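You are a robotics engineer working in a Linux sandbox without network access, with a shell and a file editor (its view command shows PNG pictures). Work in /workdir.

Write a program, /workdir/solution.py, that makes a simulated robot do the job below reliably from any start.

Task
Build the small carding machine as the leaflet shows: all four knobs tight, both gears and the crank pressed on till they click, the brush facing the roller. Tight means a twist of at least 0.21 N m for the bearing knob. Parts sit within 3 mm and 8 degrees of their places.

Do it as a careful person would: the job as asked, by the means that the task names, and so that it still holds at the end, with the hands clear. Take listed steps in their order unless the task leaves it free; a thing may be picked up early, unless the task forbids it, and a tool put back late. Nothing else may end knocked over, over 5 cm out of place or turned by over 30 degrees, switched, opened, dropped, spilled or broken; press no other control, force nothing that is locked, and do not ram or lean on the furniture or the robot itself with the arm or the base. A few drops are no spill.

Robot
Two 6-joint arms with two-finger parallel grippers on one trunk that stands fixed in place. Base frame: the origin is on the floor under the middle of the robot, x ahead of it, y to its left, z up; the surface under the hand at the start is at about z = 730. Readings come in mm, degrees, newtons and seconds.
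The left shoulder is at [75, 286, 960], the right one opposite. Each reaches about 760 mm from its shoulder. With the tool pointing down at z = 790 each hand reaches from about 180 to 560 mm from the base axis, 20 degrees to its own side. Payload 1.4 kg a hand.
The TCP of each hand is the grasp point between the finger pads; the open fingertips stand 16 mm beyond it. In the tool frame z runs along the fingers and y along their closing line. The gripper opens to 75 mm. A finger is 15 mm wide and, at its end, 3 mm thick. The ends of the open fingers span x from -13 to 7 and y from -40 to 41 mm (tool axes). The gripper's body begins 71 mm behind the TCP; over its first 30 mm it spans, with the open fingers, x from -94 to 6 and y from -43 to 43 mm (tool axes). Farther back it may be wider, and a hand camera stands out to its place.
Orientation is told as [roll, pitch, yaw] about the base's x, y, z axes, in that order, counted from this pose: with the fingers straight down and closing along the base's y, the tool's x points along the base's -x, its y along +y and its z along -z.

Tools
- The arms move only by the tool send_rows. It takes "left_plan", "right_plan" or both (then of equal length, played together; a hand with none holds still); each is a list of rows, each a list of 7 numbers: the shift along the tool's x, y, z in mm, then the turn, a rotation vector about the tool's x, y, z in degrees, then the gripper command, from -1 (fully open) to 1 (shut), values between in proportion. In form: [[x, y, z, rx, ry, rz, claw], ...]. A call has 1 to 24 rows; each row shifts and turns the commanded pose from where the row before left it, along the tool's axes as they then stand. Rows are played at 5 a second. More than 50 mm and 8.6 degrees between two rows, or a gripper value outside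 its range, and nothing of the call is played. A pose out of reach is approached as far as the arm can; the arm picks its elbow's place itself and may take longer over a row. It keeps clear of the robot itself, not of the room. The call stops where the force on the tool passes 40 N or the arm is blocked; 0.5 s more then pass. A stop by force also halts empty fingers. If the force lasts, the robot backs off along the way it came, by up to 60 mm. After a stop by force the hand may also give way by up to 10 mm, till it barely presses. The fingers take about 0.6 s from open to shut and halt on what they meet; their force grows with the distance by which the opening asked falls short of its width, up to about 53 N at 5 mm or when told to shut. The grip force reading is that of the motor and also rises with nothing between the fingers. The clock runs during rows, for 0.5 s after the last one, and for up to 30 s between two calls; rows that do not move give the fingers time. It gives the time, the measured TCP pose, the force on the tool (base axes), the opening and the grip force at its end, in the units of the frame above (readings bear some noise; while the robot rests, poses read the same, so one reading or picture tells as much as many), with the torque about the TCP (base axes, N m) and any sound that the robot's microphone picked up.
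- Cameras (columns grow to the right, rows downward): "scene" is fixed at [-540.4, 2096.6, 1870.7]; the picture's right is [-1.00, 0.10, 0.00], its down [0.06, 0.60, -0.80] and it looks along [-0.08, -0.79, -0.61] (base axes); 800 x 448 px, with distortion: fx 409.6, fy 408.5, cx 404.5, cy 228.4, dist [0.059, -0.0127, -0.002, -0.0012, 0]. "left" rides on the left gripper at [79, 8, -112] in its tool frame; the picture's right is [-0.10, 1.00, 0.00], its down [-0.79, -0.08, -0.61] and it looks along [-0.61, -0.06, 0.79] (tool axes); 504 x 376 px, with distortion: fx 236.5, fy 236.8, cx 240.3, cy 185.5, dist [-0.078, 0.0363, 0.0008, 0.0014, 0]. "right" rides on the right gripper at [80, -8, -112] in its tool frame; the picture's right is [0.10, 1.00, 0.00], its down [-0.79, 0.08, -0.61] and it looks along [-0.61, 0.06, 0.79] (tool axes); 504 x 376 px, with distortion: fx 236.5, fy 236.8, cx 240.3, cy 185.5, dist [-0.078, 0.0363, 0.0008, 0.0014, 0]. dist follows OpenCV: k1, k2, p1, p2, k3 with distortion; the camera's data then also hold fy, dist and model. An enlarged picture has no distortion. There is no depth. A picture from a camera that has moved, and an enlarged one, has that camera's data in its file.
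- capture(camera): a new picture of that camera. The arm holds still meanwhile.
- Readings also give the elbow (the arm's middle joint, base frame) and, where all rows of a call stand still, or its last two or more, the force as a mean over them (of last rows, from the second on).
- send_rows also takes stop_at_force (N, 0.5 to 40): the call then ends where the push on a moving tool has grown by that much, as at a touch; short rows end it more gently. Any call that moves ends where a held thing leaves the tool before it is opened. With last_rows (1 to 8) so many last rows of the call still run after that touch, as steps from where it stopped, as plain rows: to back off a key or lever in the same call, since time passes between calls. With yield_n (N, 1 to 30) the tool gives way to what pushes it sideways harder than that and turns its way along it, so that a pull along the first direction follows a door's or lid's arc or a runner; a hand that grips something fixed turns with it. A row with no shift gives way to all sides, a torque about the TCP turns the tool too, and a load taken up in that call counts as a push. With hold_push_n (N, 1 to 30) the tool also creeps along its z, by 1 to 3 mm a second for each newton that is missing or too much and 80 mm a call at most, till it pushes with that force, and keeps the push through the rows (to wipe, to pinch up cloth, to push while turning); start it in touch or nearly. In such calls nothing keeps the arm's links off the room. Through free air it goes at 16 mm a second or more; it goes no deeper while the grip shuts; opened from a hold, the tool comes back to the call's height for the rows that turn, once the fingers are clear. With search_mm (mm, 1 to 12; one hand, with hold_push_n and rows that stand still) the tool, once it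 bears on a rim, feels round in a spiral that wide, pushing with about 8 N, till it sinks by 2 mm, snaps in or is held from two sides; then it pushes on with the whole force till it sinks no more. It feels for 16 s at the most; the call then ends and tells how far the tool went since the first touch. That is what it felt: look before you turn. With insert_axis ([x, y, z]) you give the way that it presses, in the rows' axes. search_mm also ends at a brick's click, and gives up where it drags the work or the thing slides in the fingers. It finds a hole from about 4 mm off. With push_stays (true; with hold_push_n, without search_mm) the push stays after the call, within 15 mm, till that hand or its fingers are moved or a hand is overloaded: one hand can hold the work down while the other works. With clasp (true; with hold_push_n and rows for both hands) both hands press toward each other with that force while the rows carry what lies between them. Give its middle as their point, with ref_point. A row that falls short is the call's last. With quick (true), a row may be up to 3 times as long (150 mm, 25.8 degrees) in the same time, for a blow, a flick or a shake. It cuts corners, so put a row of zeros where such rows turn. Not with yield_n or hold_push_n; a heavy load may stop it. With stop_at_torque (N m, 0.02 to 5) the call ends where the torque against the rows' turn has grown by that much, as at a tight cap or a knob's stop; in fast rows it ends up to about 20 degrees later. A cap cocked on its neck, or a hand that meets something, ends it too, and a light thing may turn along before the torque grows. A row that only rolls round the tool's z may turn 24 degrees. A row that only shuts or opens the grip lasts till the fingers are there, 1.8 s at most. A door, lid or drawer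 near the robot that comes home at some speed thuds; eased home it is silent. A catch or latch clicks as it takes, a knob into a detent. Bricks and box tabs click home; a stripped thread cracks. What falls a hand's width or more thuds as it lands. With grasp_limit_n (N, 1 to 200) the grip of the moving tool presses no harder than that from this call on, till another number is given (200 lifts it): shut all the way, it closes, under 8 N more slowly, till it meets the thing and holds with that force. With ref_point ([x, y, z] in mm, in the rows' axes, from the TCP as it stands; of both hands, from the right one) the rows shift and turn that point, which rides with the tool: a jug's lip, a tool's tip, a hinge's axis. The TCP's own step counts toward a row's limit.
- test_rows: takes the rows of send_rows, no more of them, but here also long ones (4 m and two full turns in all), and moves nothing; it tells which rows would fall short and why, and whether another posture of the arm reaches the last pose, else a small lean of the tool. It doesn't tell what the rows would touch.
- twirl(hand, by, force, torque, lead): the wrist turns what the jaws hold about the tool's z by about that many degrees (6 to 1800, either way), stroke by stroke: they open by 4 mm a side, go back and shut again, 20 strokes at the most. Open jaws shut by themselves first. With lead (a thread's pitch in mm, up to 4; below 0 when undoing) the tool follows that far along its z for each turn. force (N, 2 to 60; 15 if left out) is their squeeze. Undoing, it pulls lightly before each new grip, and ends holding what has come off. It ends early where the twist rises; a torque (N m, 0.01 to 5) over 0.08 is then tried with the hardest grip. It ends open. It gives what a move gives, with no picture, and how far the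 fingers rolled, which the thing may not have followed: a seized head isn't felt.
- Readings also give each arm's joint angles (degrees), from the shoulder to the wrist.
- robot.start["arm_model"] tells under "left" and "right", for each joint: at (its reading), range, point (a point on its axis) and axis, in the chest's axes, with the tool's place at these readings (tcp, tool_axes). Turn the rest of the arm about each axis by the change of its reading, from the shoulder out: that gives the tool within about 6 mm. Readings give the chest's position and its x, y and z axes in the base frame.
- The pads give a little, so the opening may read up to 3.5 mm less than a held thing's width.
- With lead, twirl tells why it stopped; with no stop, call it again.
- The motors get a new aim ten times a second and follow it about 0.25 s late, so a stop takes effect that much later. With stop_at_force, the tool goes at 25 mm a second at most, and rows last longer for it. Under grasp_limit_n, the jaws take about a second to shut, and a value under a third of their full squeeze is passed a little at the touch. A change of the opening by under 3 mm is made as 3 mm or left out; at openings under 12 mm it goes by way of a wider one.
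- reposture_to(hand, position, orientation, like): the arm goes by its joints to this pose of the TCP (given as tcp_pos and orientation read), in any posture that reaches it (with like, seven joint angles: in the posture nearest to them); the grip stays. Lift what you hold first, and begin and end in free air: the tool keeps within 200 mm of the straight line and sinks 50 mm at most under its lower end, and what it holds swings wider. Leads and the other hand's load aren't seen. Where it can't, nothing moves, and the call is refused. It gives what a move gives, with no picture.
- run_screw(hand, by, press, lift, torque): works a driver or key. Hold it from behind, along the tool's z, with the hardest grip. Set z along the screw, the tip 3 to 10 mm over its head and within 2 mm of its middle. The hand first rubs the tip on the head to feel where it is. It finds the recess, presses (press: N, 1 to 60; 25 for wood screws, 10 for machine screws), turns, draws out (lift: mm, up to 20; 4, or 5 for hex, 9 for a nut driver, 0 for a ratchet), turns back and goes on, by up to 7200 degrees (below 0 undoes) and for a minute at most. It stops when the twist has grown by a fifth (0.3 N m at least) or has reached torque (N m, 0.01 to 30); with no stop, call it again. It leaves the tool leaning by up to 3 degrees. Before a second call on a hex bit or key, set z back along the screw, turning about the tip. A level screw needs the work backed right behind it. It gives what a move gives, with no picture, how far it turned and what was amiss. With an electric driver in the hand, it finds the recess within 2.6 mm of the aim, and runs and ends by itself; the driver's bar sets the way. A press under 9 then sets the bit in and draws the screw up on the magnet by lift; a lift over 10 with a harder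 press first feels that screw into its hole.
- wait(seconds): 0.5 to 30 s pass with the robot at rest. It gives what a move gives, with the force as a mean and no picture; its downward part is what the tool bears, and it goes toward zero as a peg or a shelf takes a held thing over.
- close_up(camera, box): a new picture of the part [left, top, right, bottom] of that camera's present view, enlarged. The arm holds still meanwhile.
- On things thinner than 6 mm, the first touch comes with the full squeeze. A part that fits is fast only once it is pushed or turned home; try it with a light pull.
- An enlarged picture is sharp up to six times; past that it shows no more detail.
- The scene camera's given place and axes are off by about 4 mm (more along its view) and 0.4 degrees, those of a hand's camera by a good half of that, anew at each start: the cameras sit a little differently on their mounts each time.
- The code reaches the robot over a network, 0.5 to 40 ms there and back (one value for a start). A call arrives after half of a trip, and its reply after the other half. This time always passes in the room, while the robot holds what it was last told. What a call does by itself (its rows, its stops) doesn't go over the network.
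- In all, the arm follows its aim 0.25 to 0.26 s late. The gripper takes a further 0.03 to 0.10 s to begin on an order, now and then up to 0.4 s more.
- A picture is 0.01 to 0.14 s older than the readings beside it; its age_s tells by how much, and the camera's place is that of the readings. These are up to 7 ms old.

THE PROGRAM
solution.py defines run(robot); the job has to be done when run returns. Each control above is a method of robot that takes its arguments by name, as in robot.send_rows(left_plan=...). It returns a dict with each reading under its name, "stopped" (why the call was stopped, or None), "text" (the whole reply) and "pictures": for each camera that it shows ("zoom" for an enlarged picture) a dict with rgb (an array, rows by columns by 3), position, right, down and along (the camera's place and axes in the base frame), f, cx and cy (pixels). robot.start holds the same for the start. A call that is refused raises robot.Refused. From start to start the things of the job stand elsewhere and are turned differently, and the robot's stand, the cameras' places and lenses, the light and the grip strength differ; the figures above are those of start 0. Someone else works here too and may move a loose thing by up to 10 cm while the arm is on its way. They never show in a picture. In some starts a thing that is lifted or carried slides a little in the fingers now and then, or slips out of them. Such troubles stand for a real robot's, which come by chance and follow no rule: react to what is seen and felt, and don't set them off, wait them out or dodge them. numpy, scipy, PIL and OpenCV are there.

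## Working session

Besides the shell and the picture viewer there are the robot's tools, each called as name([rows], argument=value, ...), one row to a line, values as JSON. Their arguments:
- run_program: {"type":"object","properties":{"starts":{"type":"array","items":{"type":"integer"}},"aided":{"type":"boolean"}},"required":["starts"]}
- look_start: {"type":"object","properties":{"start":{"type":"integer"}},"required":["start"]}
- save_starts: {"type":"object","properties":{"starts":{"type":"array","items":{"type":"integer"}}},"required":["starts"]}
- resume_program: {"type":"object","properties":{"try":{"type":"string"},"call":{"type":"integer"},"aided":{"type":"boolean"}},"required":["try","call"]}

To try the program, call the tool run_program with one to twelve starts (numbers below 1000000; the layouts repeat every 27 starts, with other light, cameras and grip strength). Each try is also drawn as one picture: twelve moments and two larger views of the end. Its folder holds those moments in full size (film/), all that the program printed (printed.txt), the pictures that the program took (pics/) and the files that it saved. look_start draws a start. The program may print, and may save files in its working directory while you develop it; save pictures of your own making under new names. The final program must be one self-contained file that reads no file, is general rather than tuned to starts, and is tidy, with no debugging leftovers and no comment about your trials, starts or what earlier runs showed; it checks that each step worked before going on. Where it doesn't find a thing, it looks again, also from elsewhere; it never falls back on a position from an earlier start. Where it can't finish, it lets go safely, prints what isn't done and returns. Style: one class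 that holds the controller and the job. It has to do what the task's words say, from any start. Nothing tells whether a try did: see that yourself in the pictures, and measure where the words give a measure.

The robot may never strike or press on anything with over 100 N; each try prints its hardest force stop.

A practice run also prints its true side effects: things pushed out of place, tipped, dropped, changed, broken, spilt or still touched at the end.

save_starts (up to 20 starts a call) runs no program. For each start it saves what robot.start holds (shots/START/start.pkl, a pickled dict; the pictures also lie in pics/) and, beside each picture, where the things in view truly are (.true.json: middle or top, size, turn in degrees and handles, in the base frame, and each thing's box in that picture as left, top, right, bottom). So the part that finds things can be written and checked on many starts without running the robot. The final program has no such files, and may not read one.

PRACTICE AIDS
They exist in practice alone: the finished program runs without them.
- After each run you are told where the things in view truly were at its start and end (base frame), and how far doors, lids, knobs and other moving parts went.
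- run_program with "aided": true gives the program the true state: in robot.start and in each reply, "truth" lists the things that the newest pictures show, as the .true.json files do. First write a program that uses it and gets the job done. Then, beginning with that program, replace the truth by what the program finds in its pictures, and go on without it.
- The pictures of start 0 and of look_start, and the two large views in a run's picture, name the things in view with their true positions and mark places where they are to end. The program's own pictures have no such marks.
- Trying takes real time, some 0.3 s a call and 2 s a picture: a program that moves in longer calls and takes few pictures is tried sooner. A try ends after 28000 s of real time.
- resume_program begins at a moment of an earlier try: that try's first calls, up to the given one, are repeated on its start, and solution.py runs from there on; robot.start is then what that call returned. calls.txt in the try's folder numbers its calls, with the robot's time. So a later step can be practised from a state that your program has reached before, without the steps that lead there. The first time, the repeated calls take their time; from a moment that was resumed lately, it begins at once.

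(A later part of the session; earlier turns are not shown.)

```bash
cd /workdir; cat dev/src/e_vision.py dev/src/g_motion.py; cat dev/build.py dev/dbg.py dev/ed.py
```

```text
    # ------------------------------------------------------------ seeing

    def prepare_view(self, hand, picture):
        """A picture with its colours balanced on the board, and a mask of what the hands cover."""
        arm = self.arms[hand]
        rgb = picture['rgb'].astype(np.float32)
        tone = tones(rgb[::3, ::3] * arm.gain)
        board = length((tone - tones(BOARD_COLOUR)) / [0.7, 0.1, 0.13]) < 1
        board &= tone[..., 1] < -0.01
        if board.mean() > 0.1:
            arm.gain = BOARD_COLOUR / np.percentile(rgb[::3, ::3][board], 60, axis=0)
        view = SimpleNamespace(hand=hand, rgb=(rgb * arm.gain).astype(np.float32), f=picture['f'], blurred={},
                               centre=np.array([picture['cx'], picture['cy']]), size=np.array(rgb.shape[1::-1]))
        view.covered = np.zeros(rgb.shape[:2], np.uint8)
        to_camera = inverse(self.camera(hand))
        for owner in SIDE:
            pieces = [carry(to_camera @ self.where(owner), p) for p in hand_outline(self.opening(owner))]
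            if owner != hand:
                centres, radii = self.arm_shape(owner, self.joints(owner), bulk_only=True)
                ring = spin(2, np.arange(0, 360, 45)) @ X
                pieces += [c + 1.1 * r * ring for c, r in zip(carry(to_camera, centres), radii) if c[2] > r]
            for piece in pieces:
                if piece[:, 2].max() > 10:
                    corners = self.project(view, np.maximum(piece, [-np.inf, -np.inf, 10]))
                    cv2.fillConvexPoly(view.covered, cv2.convexHull(corners.astype(np.int32)), 1)
        view.covered = cv2.dilate(view.covered, np.ones((5, 5), np.uint8))
        return view

    @staticmethod
    def project(view, points):
        return view.f * points[..., :2] / np.maximum(points[..., 2:], 1) + view.centre

    @staticmethod
    def in_view(view, pixels):
        inside = ((pixels > 2) & (pixels < view.size - 3)).all(-1)
        column, row = np.moveaxis(np.where(inside[..., None], pixels, 0).astype(int), -1, 0)
        return inside & (view.covered[row, column] == 0)

    def first_hits(self, origin, rays, own=None, own_shapes=None, without=()):
        """How far along each ray the known things are met, and the stuff met there."""
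        depth, stuff = np.full(len(rays), np.inf), np.full(len(rays), STUFF['any'])
        ways = unit(rays)
        for thing in self.things:
            if thing.lost or any(thing is t for t in without):
                continue
            T, model = self.where(thing), thing.model
            middle = carry(T, [model.centre])[0] - origin
            near = np.flatnonzero(middle @ middle - (ways @ middle) ** 2 < model.extent @ model.extent)
            if len(near):
                enter = cast(model, (origin - T[:3, 3]) @ T[:3, :3], rays[near] @ T[:3, :3])
                if thing is own:
                    enter[np.arange(len(near)), own_shapes[near]] = np.inf
                first = enter.min(1)
                nearer = first < depth[near]
                depth[near[nearer]] = first[nearer]
                stuff[near[nearer]] = model.stuff[enter.argmin(1)[nearer]]
        return depth, stuff

    def outline(self, view, thing, spacing):
        """Points along the edges of a thing that the view should show, about spacing pixels apart."""
        camera, T, edges = self.camera(view.hand), self.where(thing), thing.model.edges
        relative = inverse(camera) @ T
        point = carry(relative, edges['point'])
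        pixel = self.project(view, point)
        stride = np.maximum(spacing * point[:, 2] / view.f / edges['step'], 1)
        chosen = (point[:, 2] > 25) & ((edges['place'] + stride / 2) % stride < 1)
        chosen &= (np.abs(pixel - view.size / 2) < view.size).all(1)
        if not chosen.any():
            return None
        point, e = point[chosen], {name: column[chosen] for name, column in edges.items()}
        tangent, first, second = (e[name] @ relative[:3, :3].T for name in ('tangent', 'first', 'second'))
        sight = unit(point)
        outward = unit(np.cross(tangent, sight))
        outward *= np.where((outward * (first + second)).sum(1) < 0, -1, 1)[:, None]
        facing = -np.stack([(first * sight).sum(1), (second * sight).sum(1)])
        limb, flat = length(first) == 0, e['radius'] == 0
        crease = (facing.min(0) > 0.08) & ~flat
        graze = np.where(limb, np.minimum(e['radius'] / length(point), 1), 0)[:, None]
        point = point + e['radius'][:, None] * np.where(crease[:, None], unit(first + second), outward - graze * sight)
        pixel = self.project(view, point)
        shown = (limb | flat | (facing.max(0) > 0.03)) & self.in_view(view, pixel)
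        shown &= length(np.cross(tangent, sight)) > 0.15
        if not shown.any():
            return None
        point, tangent, outward, pixel, crease = (v[shown] for v in (point, tangent, outward, pixel, crease))
        e = {name: column[shown] for name, column in e.items()}
        scale = view.f / point[:, 2]
        beside = point + outward * (2 / scale + 0.2)[:, None]
        depth, behind = self.first_hits(camera[:3, 3], beside @ camera[:3, :3].T, thing, e['shape'])
        shown = (1 - depth) * length(point) < np.where(e['radius'] == 0, 0.6, 1.5) + 4 / scale
        way = unit(self.project(view, point + 0.1 * tangent) - pixel)
        normal = way[:, ::-1] * [1, -1]
        normal *= np.sign(((self.project(view, beside) - pixel) * normal).sum(1))[:, None]
        gradient = np.c_[normal, -(normal * point[:, :2]).sum(1) / point[:, 2]] * scale[:, None] @ camera[:3, :3].T
        inner = thing.model.stuff[e['shape']]
        outer = np.where(crease, inner, behind)
        contrast = length((STUFF_TONE[inner] - STUFF_TONE[outer]) * [1, 1.5, 1.5])
        found = dict(pixel=pixel, normal=normal, scale=scale, inner=inner, outer=outer, edge=e['edge'], shape=e['shape'], point=carry(camera, point),
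                     sharp=e['sharp'], worth=np.minimum(e['sharp'] + 0.3, 1) * np.clip(0.25 + contrast, 0, 1),
                     lever=np.c_[gradient, np.cross(carry(camera, point), gradient)])
        return SimpleNamespace(**{name: v[shown] for name, v in found.items()}) if shown.sum() > 2 else None

    @staticmethod
    def edge_profiles(view, line, step):
        """How much the picture looks like each expected edge, at 41 places across it."""
        if step not in view.blurred:
            view.blurred[step] = cv2.GaussianBlur(view.rgb, (0, 0), max(0.6 * step, 0.5))
        across = np.arange(-24, 25)[:, None] * step * line.normal[:, None]
        colours = 0
        for aside in (-1.5, 0, 1.5):
            at = (line.pixel + aside * max(step, 1) * line.normal[:, ::-1] * [1, -1])[:, None] + across
            at = at.astype(np.float32)
            colours = colours + cv2.remap(view.blurred[step], at[..., 0], at[..., 1], cv2.INTER_LINEAR,
                                          borderMode=cv2.BORDER_REPLICATE) / 3
        fine = step < 1
        slope = length(gaussian_filter1d(np.sqrt(colours + 8), 1.7 if fine else 1, axis=1, order=1))[:, 4:-4]
        slope *= 2 if fine else 1
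        reach = 4 if fine else 2
        tone = tones(colours)
        inner = np.exp(-mismatch(tone[:, 4 - reach:45 - reach], line.inner[:, None]) / 8)
        outer = np.exp(-mismatch(tone[:, 4 + reach:45 + reach], line.outer[:, None]) / 8)
        likeness = slope ** 2 / (slope ** 2 + 0.3 ** 2) * (0.1 + 0.9 * inner) * (0.3 + 0.7 * outer)
        peak = np.zeros(slope.shape, bool)
        peak[:, 1:-1] = (slope[:, 1:-1] > slope[:, :-2]) & (slope[:, 1:-1] >= slope[:, 2:])
        peak &= slope > 0.4 * maximum_filter1d(slope, 9, axis=1)
        before, after = np.roll(slope, 1, 1), np.roll(slope, -1, 1)
        between = 0.5 * (before - after) / np.minimum(before - 2 * slope + after, -1e-6)
        return likeness * peak, (np.arange(-20, 21) + np.clip(between, -0.5, 0.5)) * step

    def gather(self, views, things, spacing):
        """The outlines of things in views, each with the pixels it moves by per entry of the state."""
        lines = []
        for view in views:
            seeing = self.camera_sensitivity(view.hand)
            for thing in things:
                line = self.outline(view, thing, spacing)
                if line:
                    line.view, line.thing = view, thing
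                    line.J = line.lever @ (self.sensitivity(thing) - seeing)
                    lines.append(line)
        return lines

    def rough_fit(self, lines, step, start):
        """The change of state, among those the filter finds plausible, that lays most edges on the picture's."""
        J, worth = (np.concatenate([getattr(line, name) for line in lines]) for name in ('J', 'worth'))
        likeness = np.concatenate([self.edge_profiles(line.view, line, step)[0] for line in lines])
        used = np.flatnonzero(J.any(0))
        values, vectors = np.linalg.eigh(self.cov[np.ix_(used, used)])
        root = vectors * np.sqrt(np.maximum(values, 0))
        moves = J[:, used] @ root
        power, ways = np.linalg.eigh(moves.T @ moves / len(J))
        power, ways = np.sqrt(np.maximum(power[-10:], 1e-9)) / step, ways[:, -10:]
        moves = moves @ ways / step
        origin = ways.T @ np.linalg.lstsq(root, start[used], rcond=1e-6)[0]
        best, rows = np.zeros((1, len(power))), 41 * np.arange(len(J))
        for spread, blur in ((9, 3), (4, 2.5), (2.5, 2), (1.5, 1.5), (1, 1.2), (0.6, 1), (0.3, 1)):
            score = gaussian_filter1d(likeness, blur, axis=1, mode='constant') * 2.5 * blur
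            score = np.minimum(score, 1)
            score = (score - score.mean(1, keepdims=True)) * worth[:, None]
            score[:, [0, -1]] = 0
            jitter = self.random.normal(size=(400, len(power))) * np.minimum(spread / power, 0.35 * np.sqrt(spread))
            tries = np.r_[best, best[self.random.integers(len(best), size=400)] + jitter]
            places = np.clip(np.rint(tries @ moves.T).astype(int) + 20, 0, 40)
            merit = score.ravel()[rows + places].sum(1) - 0.004 * worth.sum() * ((tries + origin) ** 2).sum(1)
            best = tries[np.argsort(-merit)[:25]]
        change = np.zeros(len(self.cov))
        change[used] = root @ ways @ best[0]
        return change

    def fine_fit(self, lines, start, widths):
        """Least squares on the nearest edges. Gives the change of state and the information gained."""
        J, sharp, scale = (np.concatenate([getattr(line, name) for line in lines]) for name in ('J', 'sharp', 'scale'))
        likeness, place = map(np.concatenate, zip(*[self.edge_profiles(line.view, line, 0.5) for line in lines]))
        edge = np.concatenate([1000 * k + line.edge for k, line in enumerate(lines)])
        owner = edge // 1000
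        change, rows, used = np.zeros(len(self.cov)), np.arange(len(J)), np.flatnonzero(J.any(0))
        flaw = (0.3 ** 2 + (0.15 * scale) ** 2) / sharp ** 2
        trust = np.ones(len(lines))
        for width in widths:
            tolerance = np.sqrt(width ** 2 + flaw)[:, None]
            fit = likeness * np.exp(-0.5 * ((place - (J @ change)[:, None]) / tolerance) ** 2)
            nearest = fit.argmax(1)
            hit = fit[rows, nearest]
            for k, line in enumerate(lines):
                line.mass, line.hits = line.worth.sum(), line.worth @ np.minimum(hit[owner == k] / 0.5, 1)
                trust[k] = np.clip((line.hits / line.mass - 0.25) / 0.2, 0.02, 1)
            hit = np.minimum(hit / 0.5, 1) ** 2 * trust[owner]
            weight = hit / (0.5 ** 2 + (1 + np.bincount(edge, hit)[edge] / 3) * flaw)
            weighted = J[:, used].T * weight
            information = weighted @ J[:, used]
            pull = weighted @ place[rows, nearest] + information @ start[used]
            gain = self.cov[:, used] @ np.linalg.inv(np.eye(len(used)) + information @ self.cov[np.ix_(used, used)])
            change = gain @ pull - start
        return change, gain @ information @ self.cov[used]

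    def match(self, views, things):
        """Fit things to views together. Gives the share of their edges that was found, and how many were due."""
        lines = self.gather(views, things, 12)
        if not lines:
            return 0.0, 0.0
        J = np.concatenate([line.J for line in lines])
        spread = np.percentile(np.sqrt(((J @ self.cov) * J).sum(1)), 80)
        total = np.zeros(len(self.cov))
        steps = [s for s in (4, 2, 1) if spread > 3.5 * s] + [0.5] * int(spread > 1.5)
        for step in steps:
            change = self.rough_fit(lines, step, total)
            self.correct(change)
            total += change
            lines = self.gather(views, things, 9) or lines
        for widths in ((2.5, 2, 1.5), (1.5, 1, 1)):
            lines = self.gather(views, things, 5) or lines
            change, learned = self.fine_fit(lines, total, widths)
            self.correct(change)
            total += change
        self.cov = self.cov - (learned + learned.T) / 2
        for thing in things:
            own = [line for line in lines if line.thing is thing]
            thing.mass = sum(line.mass for line in own)
            thing.support = sum(line.hits for line in own) / max(thing.mass, 1e-9)
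        mass = sum(line.mass for line in lines)
        return sum(line.hits for line in lines) / mass, mass

    def doubt(self, thing):
        """How far (mm) a thing's outline may be off on its parent."""
        variance = np.diag(self.cov)[thing.slot]
        return np.sqrt(variance[:3].sum() + variance[3:].sum() * np.radians(length(thing.model.extent)) ** 2 / 3)

    def absorb(self, views):
        """Update all beliefs by new views: first on what is well known, then thing by thing."""
        present = [t for t in self.things if not t.lost]
        for thing in present:
            thing.support = thing.mass = 0.0
        firm = [t for t in present if t.parent is None or (self.doubt(t) < 3 and not isinstance(t.parent, str))]
        for group in [firm] + [[t] for t in present if not any(t is f for f in firm)]:
            before = self.snapshot()
            support, mass = self.match(views, group)
            if support < 0.4 or mass < 5:
                self.restore(before)

    # ------------------------------------------------------------ keeping clear

    def arm_shape(self, hand, q, opening=None, bulk_only=False):
        """Centres (..., n, 3) and radii of spheres that fill an arm and its hand."""
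        spheres = HAND_SPHERES[HAND_SPHERES[:, 2] < -90] if bulk_only else HAND_SPHERES
        opening = self.opening(hand) if opening is None else opening
        local = spheres[:, :3] + np.multiply.outer(opening, spheres[:, 4:] * Y / 2)
        links, radii = arm_spheres(hand, q)
        centres = np.concatenate([carry(self.tool_at(hand, q), local), carry(self.base_error(hand), links)], -2)
        return centres, np.r_[spheres[:, 3], radii]

    def gaps(self, centres, radii, without=(), beyond=30.0):
        """The least distance from each set of spheres (m, n, 3) to the things on the bench."""
        points, radii = centres.reshape(-1, 3), np.broadcast_to(radii, centres.shape[:-1]).ravel()
        gap = np.full(len(points), beyond)
        for thing in self.things:
            if thing.lost or any(thing is t for t in without):
                continue
            model = thing.model
            local = carry(inverse(self.where(thing)), points)
            near = (np.abs(local - model.centre) - model.extent).max(1) < radii + beyond
            for size in (radii <= 13, radii > 13):
                chosen = np.flatnonzero(near & size)
                if len(chosen):
                    found = distance(model, local[chosen], beyond + radii[chosen].max()) - radii[chosen]
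                    gap[chosen] = np.minimum(gap[chosen], found)
        return gap.reshape(centres.shape[:-1]).min(-1)

    def arms_gap(self, centres, radii, other_centres, other_radii):
        """The least distance from each set of spheres (m, n, 3) to one other set."""
        gap = np.full(len(centres), np.inf)
        for centre, radius in zip(other_centres, other_radii):
            gap = np.minimum(gap, (length(centres - centre) - radii).min(-1) - radius)
        return gap

    def clearance(self, hand, q, opening=None, without=(), with_load=False, mind_other=False, beyond=30.0):
        """The room left round an arm at each of the joint angles q (m, 6)."""
        load = self.arms[hand].load
        centres, radii = self.arm_shape(hand, q, opening)
        count = len(HAND_SPHERES) + 3
        trunk = distance(TRUNK, centres[:, count - 26:count].reshape(-1, 3)).reshape(len(q), -1)
        gap = (trunk - radii[count - 26:count]).min(1)
        if load and with_load:
            centres = np.concatenate([centres, carry(self.tool_at(hand, q) @ load.local, load.model.hull)], 1)
            radii = np.pad(radii, (0, len(load.model.hull)))
        skipped = [*without, load] + ([] if mind_other else [self.arms[OTHER[hand]].load])
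        gap = np.minimum(gap, self.gaps(centres, radii, skipped, beyond))
        if mind_other:
            other = self.arm_shape(OTHER[hand], self.joints(OTHER[hand]))
            near = (length(other[0][:, None] - centres.reshape(-1, 3)[::7]).min(1) < 170) & (other[1] > 4)
            gap = np.minimum(gap, self.arms_gap(centres, radii, other[0][near], other[1][near]) - 10)
        return gap

    def route(self, hand, goal, margin=22.0):
        """Joint angles to pass on the way to goal, such that arm and load keep clear of everything."""
        start = self.joints(hand)
        ends = forward(hand, [start, goal])[0]
        end_gaps = self.clearance(hand, np.array([start, goal]), with_load=True, mind_other=True)
        stops = [start, goal, self.rest_joints(hand)]
        for T, rise, back in itertools.product(ends, (35, 80, 140, 210), (0, 0.6)):
            inward = unit((SHOULDER * [1, SIDE[hand], 1] - T[:3, 3]) * [1, 1, 0])
            q, room = backward(hand, shifted(T, rise * (Z + back * inward)))
            stops += [q] if room > 2 else []
        for T, back in itertools.product(ends, (40, 90)):
            q, room = backward(hand, T @ pose(-back * Z))
            stops += [q] if room > 2 else []
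        for share in self.random.uniform(size=20):
            q = start + share * (goal - start) + self.random.normal(size=6) * 18 - [0, 20, 0, 0, 0, 0]
            stops += [q] if backward(hand, forward(hand, q)[0])[1] > 10 and q[2] > 25 else []
        stops = np.array(stops)
        roomy = self.clearance(hand, stops, with_load=True, mind_other=True) > margin
        vias = [k for k in range(2, len(stops)) if roomy[k]]
        cost = length((stops[:, None] - stops) * [1.5, 1.5, 1.2, 0.8, 0.8, 0.5]) + 8
        ways = [(0, *via, 1) for count in (0, 1, 2) for via in itertools.permutations(vias, count)]
        ways += [(0, a, 2, b, 1) for a, b in itertools.permutations(vias[1:], 2) if roomy[2]]
        ways.sort(key=lambda way: cost[way[:-1], way[1:]].sum())
        free = {}

        def passable(a, b):
            if (a, b) not in free:
                q = np.linspace(stops[a], stops[b], int(cost[a, b] / 2.5) + 2)
                tools = forward(hand, q)[0]
                need = np.full(len(q), margin)
                for end, gap in zip(ends, end_gaps):
                    need = np.minimum(need, gap - 1 + 0.15 * length(tools[:, :3, 3] - end[:3, 3]))
                free[a, b] = (self.clearance(hand, q, with_load=True, mind_other=True, beyond=margin + 1) > need).all()
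            return free[a, b]

        for way in ways:
            legs = list(zip(way, way[1:]))
            if len(free) < 150 and all(free.get(leg, True) for leg in legs) and all(passable(*leg) for leg in legs):
                return stops[list(way)]
        raise Trouble(f'no clear way for the {hand} arm')

    @staticmethod
    def rest_joints(hand):
        return backward(hand, pose([270, SIDE[hand] * 320, 1010], spin(1, -15) @ DOWN))[0]

    # ------------------------------------------------------------ moving

    def as_read(self, hand, q):
        """The joint readings at which the arm truly stands at q."""
        return q - self.joint_error(hand, q - self.joint_error(hand, q))

    def play(self, hand, aims, **options):
        """Command a run of poses. Gives False where the robot ended it early."""
        arm = self.arms[hand]
        for first in range(0, len(aims), 24):
            chunk = np.asarray(aims[first:first + 24])
            steps = inverse(np.concatenate([[arm.aim], chunk[:-1]])) @ chunk
            rows = np.c_[steps[:, :3, 3], Rotation.from_matrix(steps[:, :3, :3]).as_rotvec(degrees=True),
                         np.full(len(steps), arm.claw)]
            self.take_reading(self.robot.send_rows(**{hand + '_plan': rows.tolist()}, **options))
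            arm.aim = chunk[-1]
            if self.reading['stopped'] or 'out of reach' in self.reading['text']:
                arm.aim = self.read_pose(hand)
                return False
        return True

    def follow(self, hand, stops, pace=1.0):
        """Go through true joint angles in straight joint moves, easing in and out."""
        stops = [backward(hand, self.arms[hand].aim)[0]] + [self.as_read(hand, q) for q in stops]
        q = np.concatenate([np.linspace(a, b, 40, endpoint=False) for a, b in zip(stops, stops[1:])] + [stops[-1:]])
        tools = forward(hand, q)[0]
        steps = difference(tools[:-1], tools[1:])
        effort = np.maximum.reduce([length(steps[:, :3]) / 36, length(steps[:, 3:]) / 7.5,
                                    np.abs(np.diff(q, axis=0)).max(1) / 8]) / pace
        done = np.r_[0, np.cumsum(effort + 1e-9)]
        speeds = np.ones(int(done[-1]) + 3)
        speeds[[0, -2, -1]] = 0.5, 0.5, 0.2
        marks = np.cumsum(speeds) / speeds.sum() * done[-1]
        return self.play(hand, forward(hand, np.array([np.interp(marks, done, joint) for joint in q.T]).T)[0])

    def travel(self, hand, goal):
        if not self.follow(hand, self.route(hand, goal)[1:]):
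            raise Trouble(f'the {hand} arm was stopped on its way')

    def snap(self, hand, points=None, least=90):
        """A view from a hand's camera, enlarged to just hold the given points."""
        lens = self.arms[hand].lens
        size = np.array(lens['rgb'].shape[1::-1])
        low, high = np.zeros(2), size
        if points is not None:
            seen = carry(inverse(self.camera(hand)), points)
            pixels = lens['f'] * seen[:, :2] / np.maximum(seen[:, 2:], 20) + [lens['cx'], lens['cy']]
            pixels = np.clip(pixels, 0, size)
            half = size / 2 * np.clip(((np.ptp(pixels, axis=0) + 24) / size).max(), least / size[0], 1)
            middle = np.clip((pixels.min(0) + pixels.max(0)) / 2, half, size - half)
            low, high = middle - half, middle + half
        reply = self.robot.close_up(camera=hand, box=[int(round(v)) for v in (*low, *high)])
        return self.prepare_view(hand, reply['pictures']['zoom'])

    def viewpoints(self, hand, target, ranges, slants=(15, 30, 45, 60)):
        """Reachable joint angles from which the hand's camera has target in the free part of its picture."""
        away, bearing, slant, roll = grid(ranges, np.arange(0, 360, 20), slants, (-60, -30, 0, 30, 60))
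        R = spin(2, bearing) @ spin(1, -slant) @ DOWN @ spin(2, roll) @ spin(1, 17)
        sight = R @ spin(1, -17) @ Z
        tools = pose(target - away[:, None] * sight - R @ self.arms[hand].mount[:3, 3], R)
        q, room = self.joints_for(hand, tools)
        q, sight = q[room > 20], sight[room > 20]
        clear = self.clearance(hand, q, with_load=True, mind_other=True) > 25 if len(q) else []
        return q[clear], sight[clear]

import glob,os
src=''.join(open(f).read() for f in sorted(glob.glob('/workdir/dev/src/*.py')))
open('/workdir/dev/job.py','w').write(src)
import sys,pickle,time,os,types
sys.path.insert(0,'/workdir/dev')
import job
from job import *
from sheet import sheet
np.set_printoptions(precision=2,suppress=True,linewidth=170)
def overlay(b,view,things=None,z=1,text=''):
    im=cv2.resize(np.clip(view.rgb,0,255).astype(np.uint8)[...,::-1],None,fx=z,fy=z)
    cs,_=cv2.findContours(cv2.resize(view.covered,None,fx=z,fy=z),cv2.RETR_LIST,cv2.CHAIN_APPROX_NONE);cv2.drawContours(im,cs,-1,(120,0,120),1)
    for t in things or [t for t in b.things if not t.lost]:
        l=b.outline(view,t,3/z)
        if l is None: continue
        lk,pl=b.edge_profiles(view,l,.5);hit=(lk*(np.abs(pl)<1.5)).max(1)
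        for u,h in zip(l.pixel,hit):
            im[int((u[1]+.5)*z),int((u[0]+.5)*z)]=(255,255,0) if h>.25 else (255,0,255)
    im=np.ascontiguousarray(im[::-1,::-1]);cv2.putText(im,text,(4,im.shape[0]-6),0,.45,(0,255,255),1)
    return im
def edit(f,*pairs):
    f='/workdir/dev/src/'+f;s=open(f).read()
    for a,b in pairs:
        assert s.count(a)==1,(s.count(a),a)
        s=s.replace(a,b)
    open(f,'w').write(s)
def method(f,name,text):
    """replace a method (or function) by text"""
    import re
    f='/workdir/dev/src/'+f;s=open(f).read()
    m=re.search(r'^( *)(@staticmethod\n *)?def '+name+r'\(',s,re.M);ind=m.group(1)
    e=re.search(r'^(?: {0,%d})(def |@|# -|class |[A-Z_]+ =)'%len(ind),s[m.end():],re.M)
    end=m.end()+e.start() if e else len(s)
    open(f,'w').write(s[:m.start()]+(text.strip('\n')+('\n\n' if ind else '\n\n\n') if text else '')+s[end:])
```

```bash
cd /workdir; cat solution.py; cat dev/truth.py dev/sheet.py; ls shots | head -50; ls runs/014_start22 runs/016_start22; ls pics | head
```

```text
import sys;sys.path.insert(0,'/workdir/dev')
from dbg import *
def run(robot):
    b=CardingMachineBuilder(robot);h='left';arm=b.arms[h];out=[]
    T=pose([480,150,900],spin(1,-15)@DOWN)
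    b.follow(h,[backward(h,T)[0]]);b.play(h,[T])
    def rep(tag): print(tag,difference(T,b.read_pose(h)),b.read_joints(h),b.reading[h+'_ft_force'])
    rep('start')
    for k in range(4): b.play(h,[T]);rep('zero')
    for k in range(3): b.play(h,[T]*5);rep('zero5')
    for k in range(1,9): b.play(h,[shifted(T,Y*.3*k)]);rep('y%.1f'%(.3*k))
    for k in range(1,7): b.play(h,[shifted(T,Y*2.4+X*.4*k)]*4);rep('x%.1f'%(.4*k))
    for k in range(4):
        b.play(h,[shifted(T,Z*z) for z in (5,10,15,10,6,3,1,0)]);rep('down')
    for k in range(4):
        b.play(h,[shifted(T,Z*z) for z in (5,10,15,10,6,3,1,0)],stop_at_force=30);rep('downF')
import json,pickle,numpy as np
def things(s):
    seen={}
    for c in ['scene','left','right']:
        for t in json.load(open(f'/workdir/shots/{s}/pics/000_{c}.true.json'))['things']:
            seen[(t['name'],tuple(t['centre']))]=t
    return [seen[k] for k in sorted(seen)]
def offset(s):
    p=[t for t in things(s) if t['name']=='batt pick'][0]['centre'];return np.array([p[0]-485,p[1]+25,0])
if __name__=='__main__':
  for s in range(29):
    o=offset(s);T=things(s)
    f=lambda n:' '.join('(%d %d %d|%d %d)'%(t['centre'][0]-o[0],t['centre'][1]-o[1],t['centre'][2],t['yaw'],t['tilt']) for t in T if t['name']==n)
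    print(s,'%d,%d'%tuple(o[:2]),'B',f('bearing block'),'C',f('bearing cap'),'ch',f('feed chute'),'br',f('packer brush'),'K',f('bearing knob').replace('|',' ').replace(' 0)',')'))
import sys,glob,cv2,numpy as np
def sheet(ims,cols=3,out='/workdir/pics/sheet.png',rot=True,labels=None):
    h,w=ims[0].shape[:2];rows=(len(ims)+cols-1)//cols
    W=np.zeros((rows*h,cols*w,3),np.uint8)
    for k,im in enumerate(ims):
        im=cv2.resize(im,(w,h))
        im=np.ascontiguousarray(im[::-1,::-1] if rot else im)
        cv2.putText(im,str(labels[k] if labels else k),(4,18),0,.6,(0,255,255),2)
        W[k//cols*h:k//cols*h+h,k%cols*w:k%cols*w+w]=im
    cv2.imwrite(out,W)
if __name__=='__main__':
    d=sorted(glob.glob('/workdir/runs/'+sys.argv[1]+'*'))[-1];fs=sorted(glob.glob(d+'/pics/*'+sys.argv[2]+'.png'))
    idx=eval(sys.argv[3]);idx=[i for i in idx if i<len(fs)]
    sheet([cv2.imread(fs[i]) for i in idx],labels=[f"{i}:{fs[i].split('/')[-1][:3]}" for i in idx],out=sys.argv[4] if len(sys.argv)>4 else '/workdir/pics/sheet.png')
0
1
10
11
12
13
14
15
16
17
18
19
2
20
21
22
23
24
25
26
27
28
3
4
5
6
7
8
9
runs/014_start22:
calls.txt
film
film.png
log.pkl
pics
printed.txt
s0.png
s1.png
s2.png
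s3.png
s4.png
s5.png
solution.py

runs/016_start22:
calls.txt
film
film.png
pics
printed.txt
solution.py
leaf.png
s0.png
s1.png
s2.png
s3.png
s4.png
s5.png
sheet.png
sheet2.png
```

View /workdir/start0/pics/000_scene.png

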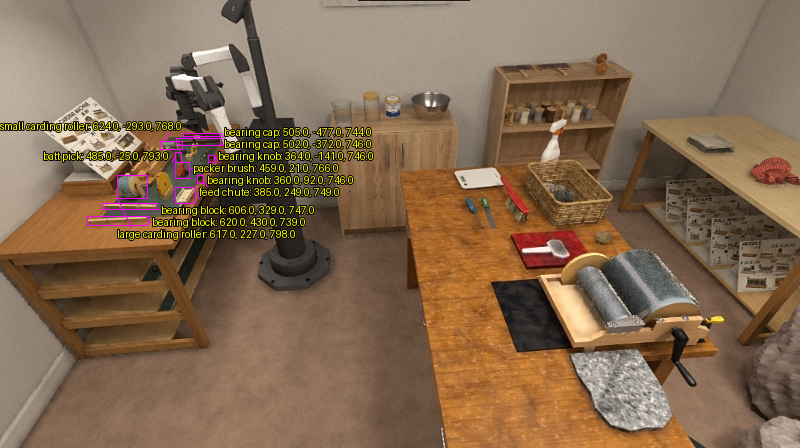

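View /workdir/start0/pics/000_left.png

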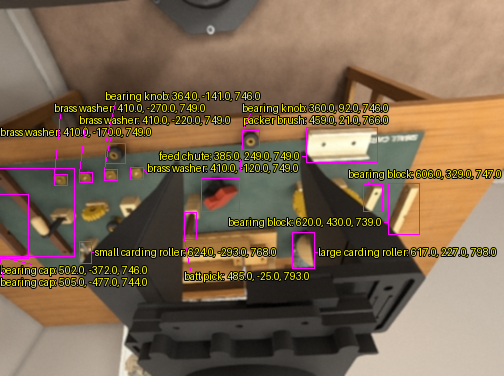

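```bash
cd /workdir; python3 dev/truth.py | cut -c1-260; cat runs/014_start22/solution.py; cat dev/ba.py | head -40
```

```text
0 0,0 B (606 329 747|-8 0) (620 430 739|0 90) C (502 -372 746|3 0) (505 -477 744|173 18) ch (385 249 749|-92 0) br (459 21 766|46 140) K (360 92 746 125) (364 -141 746 175) (512 207 755 -162)
1 -150,150 B (534 409 747|-2 0) (545 328 747|0 0) C (545 -436 746|0 0) (545 -388 746|0 0) ch (511 29 749|0 0) br (482 -104 756|37 53) K (401 242 755 120) (402 173 755 139) (545 95 755 -97)
2 0,0 B (458 424 739|-3 90) (545 328 747|0 0) C (476 -496 739|-4 90) (633 -417 746|1 0) ch (499 89 749|73 0) br (441 -130 768|-137 128) K (367 150 746 -74) (386 38 755 87) (419 225 755 32)
3 -150,50 B (521 436 738|0 0) (666 342 747|7 0) C (545 -388 746|0 0) (555 -478 744|-170 14) ch (485 75 749|-90 0) br (512 -83 758|78 90) K (377 57 755 -114) (410 226 755 -180) (546 3 755 8)
4 -150,0 B (460 319 747|-2 0) (480 387 747|-178 0) C (545 -388 746|0 0) (576 -481 745|22 8) ch (505 60 749|16 0) br (537 -256 766|-118 140) K (365 193 746 -34) (400 2 755 28) (549 -14 755 -101)
5 -50,100 B (395 310 747|93 0) (512 409 747|-125 0) C (545 -388 746|0 0) (609 -423 746|179 0) ch (485 75 749|-90 0) br (541 -60 758|6 90) K (404 -10 755 149) (412 103 755 -139) (546 -198 755 155)
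6 -100,150 B (486 403 747|7 0) (545 328 747|0 0) C (479 -465 746|-100 0) (669 -387 746|175 0) ch (485 75 749|-90 0) br (534 -126 763|48 90) K (389 279 755 4) (428 17 755 -178) (435 206 755 46)
7 -150,50 B (533 421 744|175 18) (545 328 747|0 0) C (492 -362 746|171 0) (545 -436 746|0 0) ch (413 222 749|-86 0) br (549 -76 758|174 71) K (472 -123 755 -32) (530 -179 755 -19) (538 71 755 13)
8 0,0 B (545 328 747|0 0) (625 401 747|-160 0) C (545 -436 746|0 0) (545 -388 746|0 0) ch (485 75 749|-90 0) br (543 -115 758|14 90) K (379 171 755 145) (428 244 755 -142) (513 273 755 83)
9 -150,50 B (544 417 746|22 9) (545 328 747|0 0) C (545 -388 746|0 0) (609 -429 746|-175 0) ch (485 75 749|-90 0) br (517 -189 756|16 53) K (383 132 755 117) (392 184 755 -116) (520 -75 755 -81)
10 -150,0 B (545 328 747|0 0) (613 397 747|-167 0) C (545 -388 746|0 0) (551 -478 745|-166 12) ch (444 83 749|-137 0) br (540 -102 758|-2 90) K (365 200 746 84) (415 191 755 81) (550 -154 755 178)
11 -150,0 B (545 328 747|0 0) (545 376 747|0 0) C (545 -388 746|0 0) (568 -428 746|-4 0) ch (485 75 749|-90 0) br (486 -145 773|89 16) K (367 115 746 -77) (415 251 755 -97) (514 188 755 150)
12 -100,150 B (545 328 747|0 0) (545 376 747|0 0) C (545 -388 746|0 0) (589 -487 744|-28 6) ch (403 62 749|-44 0) br (489 -84 763|140 90) K (380 277 755 -65) (433 290 755 15) (549 127 755 -39)
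13 -50,100 B (545 328 747|0 0) (545 376 747|0 0) C (584 -362 746|5 0) (594 -447 746|1 0) ch (485 75 749|-90 0) br (499 -94 763|126 90) K (429 196 755 -139) (524 -263 755 177) (548 -193 755 91)
14 -100,150 B (545 328 747|0 0) (599 420 746|158 8) C (471 -442 746|-3 0) (654 -371 746|-3 0) ch (452 92 749|149 0) br (537 -167 766|88 140) K (405 274 755 24) (462 -84 755 104) (553 -114 755 5)
15 -100,0 B (545 328 747|0 0) (545 376 747|0 0) C (545 -388 746|0 0) (580 -490 739|2 90) ch (485 75 749|-90 0) br (437 -40 756|178 53) K (376 243 755 -128) (404 150 755 -156) (545 -169 755 157)
16 -150,0 B (521 424 744|-171 13) (545 328 747|0 0) C (545 -436 746|0 0) (545 -388 746|0 0) ch (485 75 749|-90 0) br (536 -120 758|70 90) K (364 180 746 -106) (397 274 755 -115) (560 -70 752 -17 90)
17 -100,150 B (545 376 747|0 0) (634 433 739|176 90) C (539 -360 746|-5 0) (594 -484 739|0 90) ch (514 70 749|-52 0) br (521 -193 756|-53 53) K (406 30 755 42) (473 -83 755 88) (549 -43 755 -148)
18 50,150 B (497 385 747|179 0) (545 328 747|0 0) C (501 -483 744|12 11) (545 -388 746|0 0) ch (477 103 749|17 0) br (436 -73 758|-31 90) K (363 68 746 19) (398 222 755 -30) (512 -105 752 61 90)
19 -50,200 B (545 328 747|0 0) (636 371 747|2 0) C (545 -388 746|0 0) (627 -450 746|170 0) ch (485 75 749|-90 0) br (486 -97 756|86 53) K (433 258 755 -79) (524 -226 755 45) (525 -20 755 -10)
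20 0,50 B (545 328 747|0 0) (614 408 747|13 0) C (545 -388 746|0 0) (622 -489 739|180 90) ch (485 75 749|-90 0) br (526 -182 766|-84 140) K (366 117 746 103) (412 199 755 38) (547 30 755 72)
21 -100,150 B (545 328 747|0 0) (577 369 747|-178 0) C (545 -436 746|0 0) (545 -388 746|0 0) ch (501 109 749|-1 0) br (478 -127 777|-18 0) K (363 -193 746 178) (393 237 755 -11) (534 -220 755 -58)
22 -150,50 B (524 424 744|171 13) (545 328 747|0 0) C (545 -436 746|0 0) (545 -388 746|0 0) ch (464 95 749|-2 0) br (485 -143 777|-90 0) K (360 -179 746 163) (414 196 755 -121) (503 -73 755 92)
23 -150,0 B (545 328 747|0 0) (584 420 746|-159 9) C (485 -447 746|170 0) (545 -388 746|0 0) ch (485 75 749|-90 0) br (508 -194 767|-20 81) K (359 202 746 -54) (420 220 755 -74) (533 -229 755 157)
24 -50,50 B (545 328 747|0 0) (545 376 747|0 0) C (545 -436 746|0 0) (616 -363 746|-174 0) ch (485 75 749|-90 0) br (535 -105 756|-121 53) K (387 180 755 -22) (399 87 755 -2) (540 -63 755 40)
25 -150,100 B (465 405 747|177 0) (545 328 747|0 0) C (545 -436 746|0 0) (545 -388 746|0 0) ch (402 -45 749|13 0) br (485 -143 777|-90 0) K (536 26 755 -133) (542 -103 755 -4) (548 -203 755 107)
26 -150,150 B (543 428 738|-3 0) (628 329 747|1 0) C (465 -474 746|86 4) (629 -473 745|-168 15) ch (505 58 749|-10 0) br (538 -65 766|20 140) K (366 23 746 31) (377 -48 755 96) (549 -122 755 -43)
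27 0,0 B (606 329 747|-7 0) (620 430 739|0 90) C (502 -372 746|3 0) (505 -477 744|173 18) ch (385 249 749|-92 0) br (459 21 766|46 140) K (360 92 746 125) (364 -141 746 175) (512 207 755 -162)
28 -150,150 B (534 409 747|-2 0) (545 328 747|0 0) C (545 -436 746|0 0) (545 -388 746|0 0) ch (511 29 749|0 0) br (482 -104 756|37 53) K (401 242 755 120) (402 173 755 139) (545 95 755 -97)
import sys;sys.path.insert(0,'/workdir/dev')
from dbg import *
from truth import things as tt,offset
def run(robot):
    b=CardingMachineBuilder(robot);log=[];o=offset(22)
    b.bench=b.add_thing('bench',None,pose(o+[540,-30,739]),[3,3,1,.1,.1,.3])
    b.frame=b.add_thing('frame',b.bench,pose([95,-15,0]),[1,1,.1,.05,.05,.3])
    for k,p in HOLDERS: b.add_thing(k,b.bench,pose(p),[.7,.7,.3,1,1,1])
    K=np.array([540,-30,739.])
    def add(k,p,R=np.eye(3)): return b.add_thing(k,b.bench,pose(np.array(p)-K,R),[1.5,1.5,1,1,1,1])
    add('block',[545,328,747],spin(2,90));add('block',[524,424,744],spin(2,171+90));add('cap',[545,-436,746],spin(2,90));add('cap',[545,-388,746],spin(2,90))
    add('chute',[464,95,739],spin(2,88));add('brush',[485,-143,764]);add('knob',[360,-179,730]);add('knob',[414,196,739]);add('knob',[503,-73,739])
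    init=[(t.kind,t.local) for t in b.things]
    P=b.play
    def play(h,aims,**k):
        ok=P(h,aims,**k);log.append(('move',h,np.array(aims),{k:v for k,v in b.reading.items() if k!='pictures'}));return ok
    b.play=play
    C=robot.close_up
    class R: 
        send_rows=robot.send_rows
        def close_up(camera,box):
            r=C(camera=camera,box=box);log.append(('pic',camera,r['pictures']['zoom'],r.get('truth')));return r
    b.robot=R
    for h in SIDE: b.absorb([b.snap(h)])
    for h in SIDE: b.travel(h,b.rest_joints(h))
    T={'right':[(635,-45,800,150),(595,-153,820,60),(635,-170,790,50),(485,-143,790,45),(485,-143,790,45),(485,-310,780,45),(485,-310,780,45),(485,-231,760,35),(620,-292,768,65),(620,-292,768,65),(410,-145,750,40),(503,-73,755,25),(503,-73,755,25),(485,-25,800,55),(500,-400,746,100),(635,-45,800,150),(635,63,800,80),(635,-100,800,90)],
       'left':[(635,-45,800,150),(635,100,790,60),(635,100,790,60),(620,227,798,80),(620,227,798,80),(475,223,798,65),(464,95,749,60),(464,95,749,60),(414,196,755,25),(490,328,747,70),(485,-25,800,55),(485,-143,790,45),(635,-45,800,150),(635,-130,800,80),(635,0,800,90)]}
    rng=np.random.default_rng(1);ims=[]
    for h in ('right','left'):
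        for x,y,z,r in T[h]:
            tg=o+[x,y,z];q,s=b.viewpoints(h,tg,(200,250,300) if r>60 else (190,230),(20,35,50,65))
            for k in rng.permutation(len(q))[:2]:
                try: b.travel(h,q[k])
                except Trouble as e: print(e,b.reading['text'][-400:]);continue
                r_=robot.wait(seconds=.5);b.take_reading(r_);log.append(('wait',h,None,dict(r_)))
                v=b.snap(h,tg+np.r_[np.eye(3),-np.eye(3)]*r*.8);w=b.snap(h,tg+np.r_[np.eye(3),-np.eye(3)]*150)
                b.absorb([w]);b.absorb([v])
                print(h,len(q),' '.join('%s %.2f/%d'%(t.kind,t.support,t.mass) for t in b.things if t.mass>10),b.arms[h].errors[:6])
                ims.append(overlay(b,v))
        b.travel(h,b.rest_joints(h))
    pickle.dump((robot.start,init,log),open('log.pkl','wb'))
    for i in range(0,len(ims),12): sheet(ims[i:i+12],4,f's{i//12}.png',rot=False)
from dbg import *
import scipy.sparse as sp
from truth import offset
def replay(run='014_start22',s=22):
    start,init,log=pickle.load(open(f'/workdir/runs/{run}/log.pkl','rb'))
    b=CardingMachineBuilder(types.SimpleNamespace(start=start));o=offset(s)
    b.bench=b.add_thing('bench',None,init[0][1],[.1,.1,.1,.01,.01,.01])
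    b.frame=b.add_thing('frame',b.bench,pose([95,-15,0]),[1,1,.1,.05,.05,.3])
    for k,p in HOLDERS: b.add_thing(k,b.bench,pose(p),[.7,.7,.3,1,1,1])
    for k,T in init[12:]:
        if k=='brush': T=pose([-55,-125,26.5])
        b.add_thing(k,b.bench,T,[1.5,1.5,1,1,1,1])
    b.things[13].local=nudged(b.things[13].local,[0,0,0,0,0,0]);b.loosen(b.things[13],[1,1,1,13,3,1])
    views=[];pend=[]
    def flush():
        if not pend: return
        vs=[b.prepare_view(h,p) for h,p in pend[::-1]]
        for v in vs: b.absorb([v])
        for v in vs: v.T=b.camera(v.hand);v.grp=len(views);v.reading=b.reading;v.n=n;v.blurred={}
        views.append(vs);pend.clear()
    for n,(kind,h,a,r) in enumerate(log):
        if kind=='pic':
            if pend and pend[0][0]!=h: flush()
            pend.append((h,a))
        else: flush();b.take_reading(r)
    flush()
    return b,views,log
def bundle(b,views,widths,vary=True):
    kinds=list(MODELS);base={};N=0
    for k in kinds: base[k]=N;N+=6*len(MODELS[k].shapes)
    NT=N;N+=6*len(b.things);NV=N;N+=6*len(views)
    for width in widths:
        H=np.zeros((N,N));g=np.zeros(N)
        for vi,vs in enumerate(views):
          for v in vs:
            b.camera=lambda h:v.T
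            for ti,t in enumerate(b.things):
                l=b.outline(v,t,5)
                if l is None: continue
                step=1 if width>3 else .5
```

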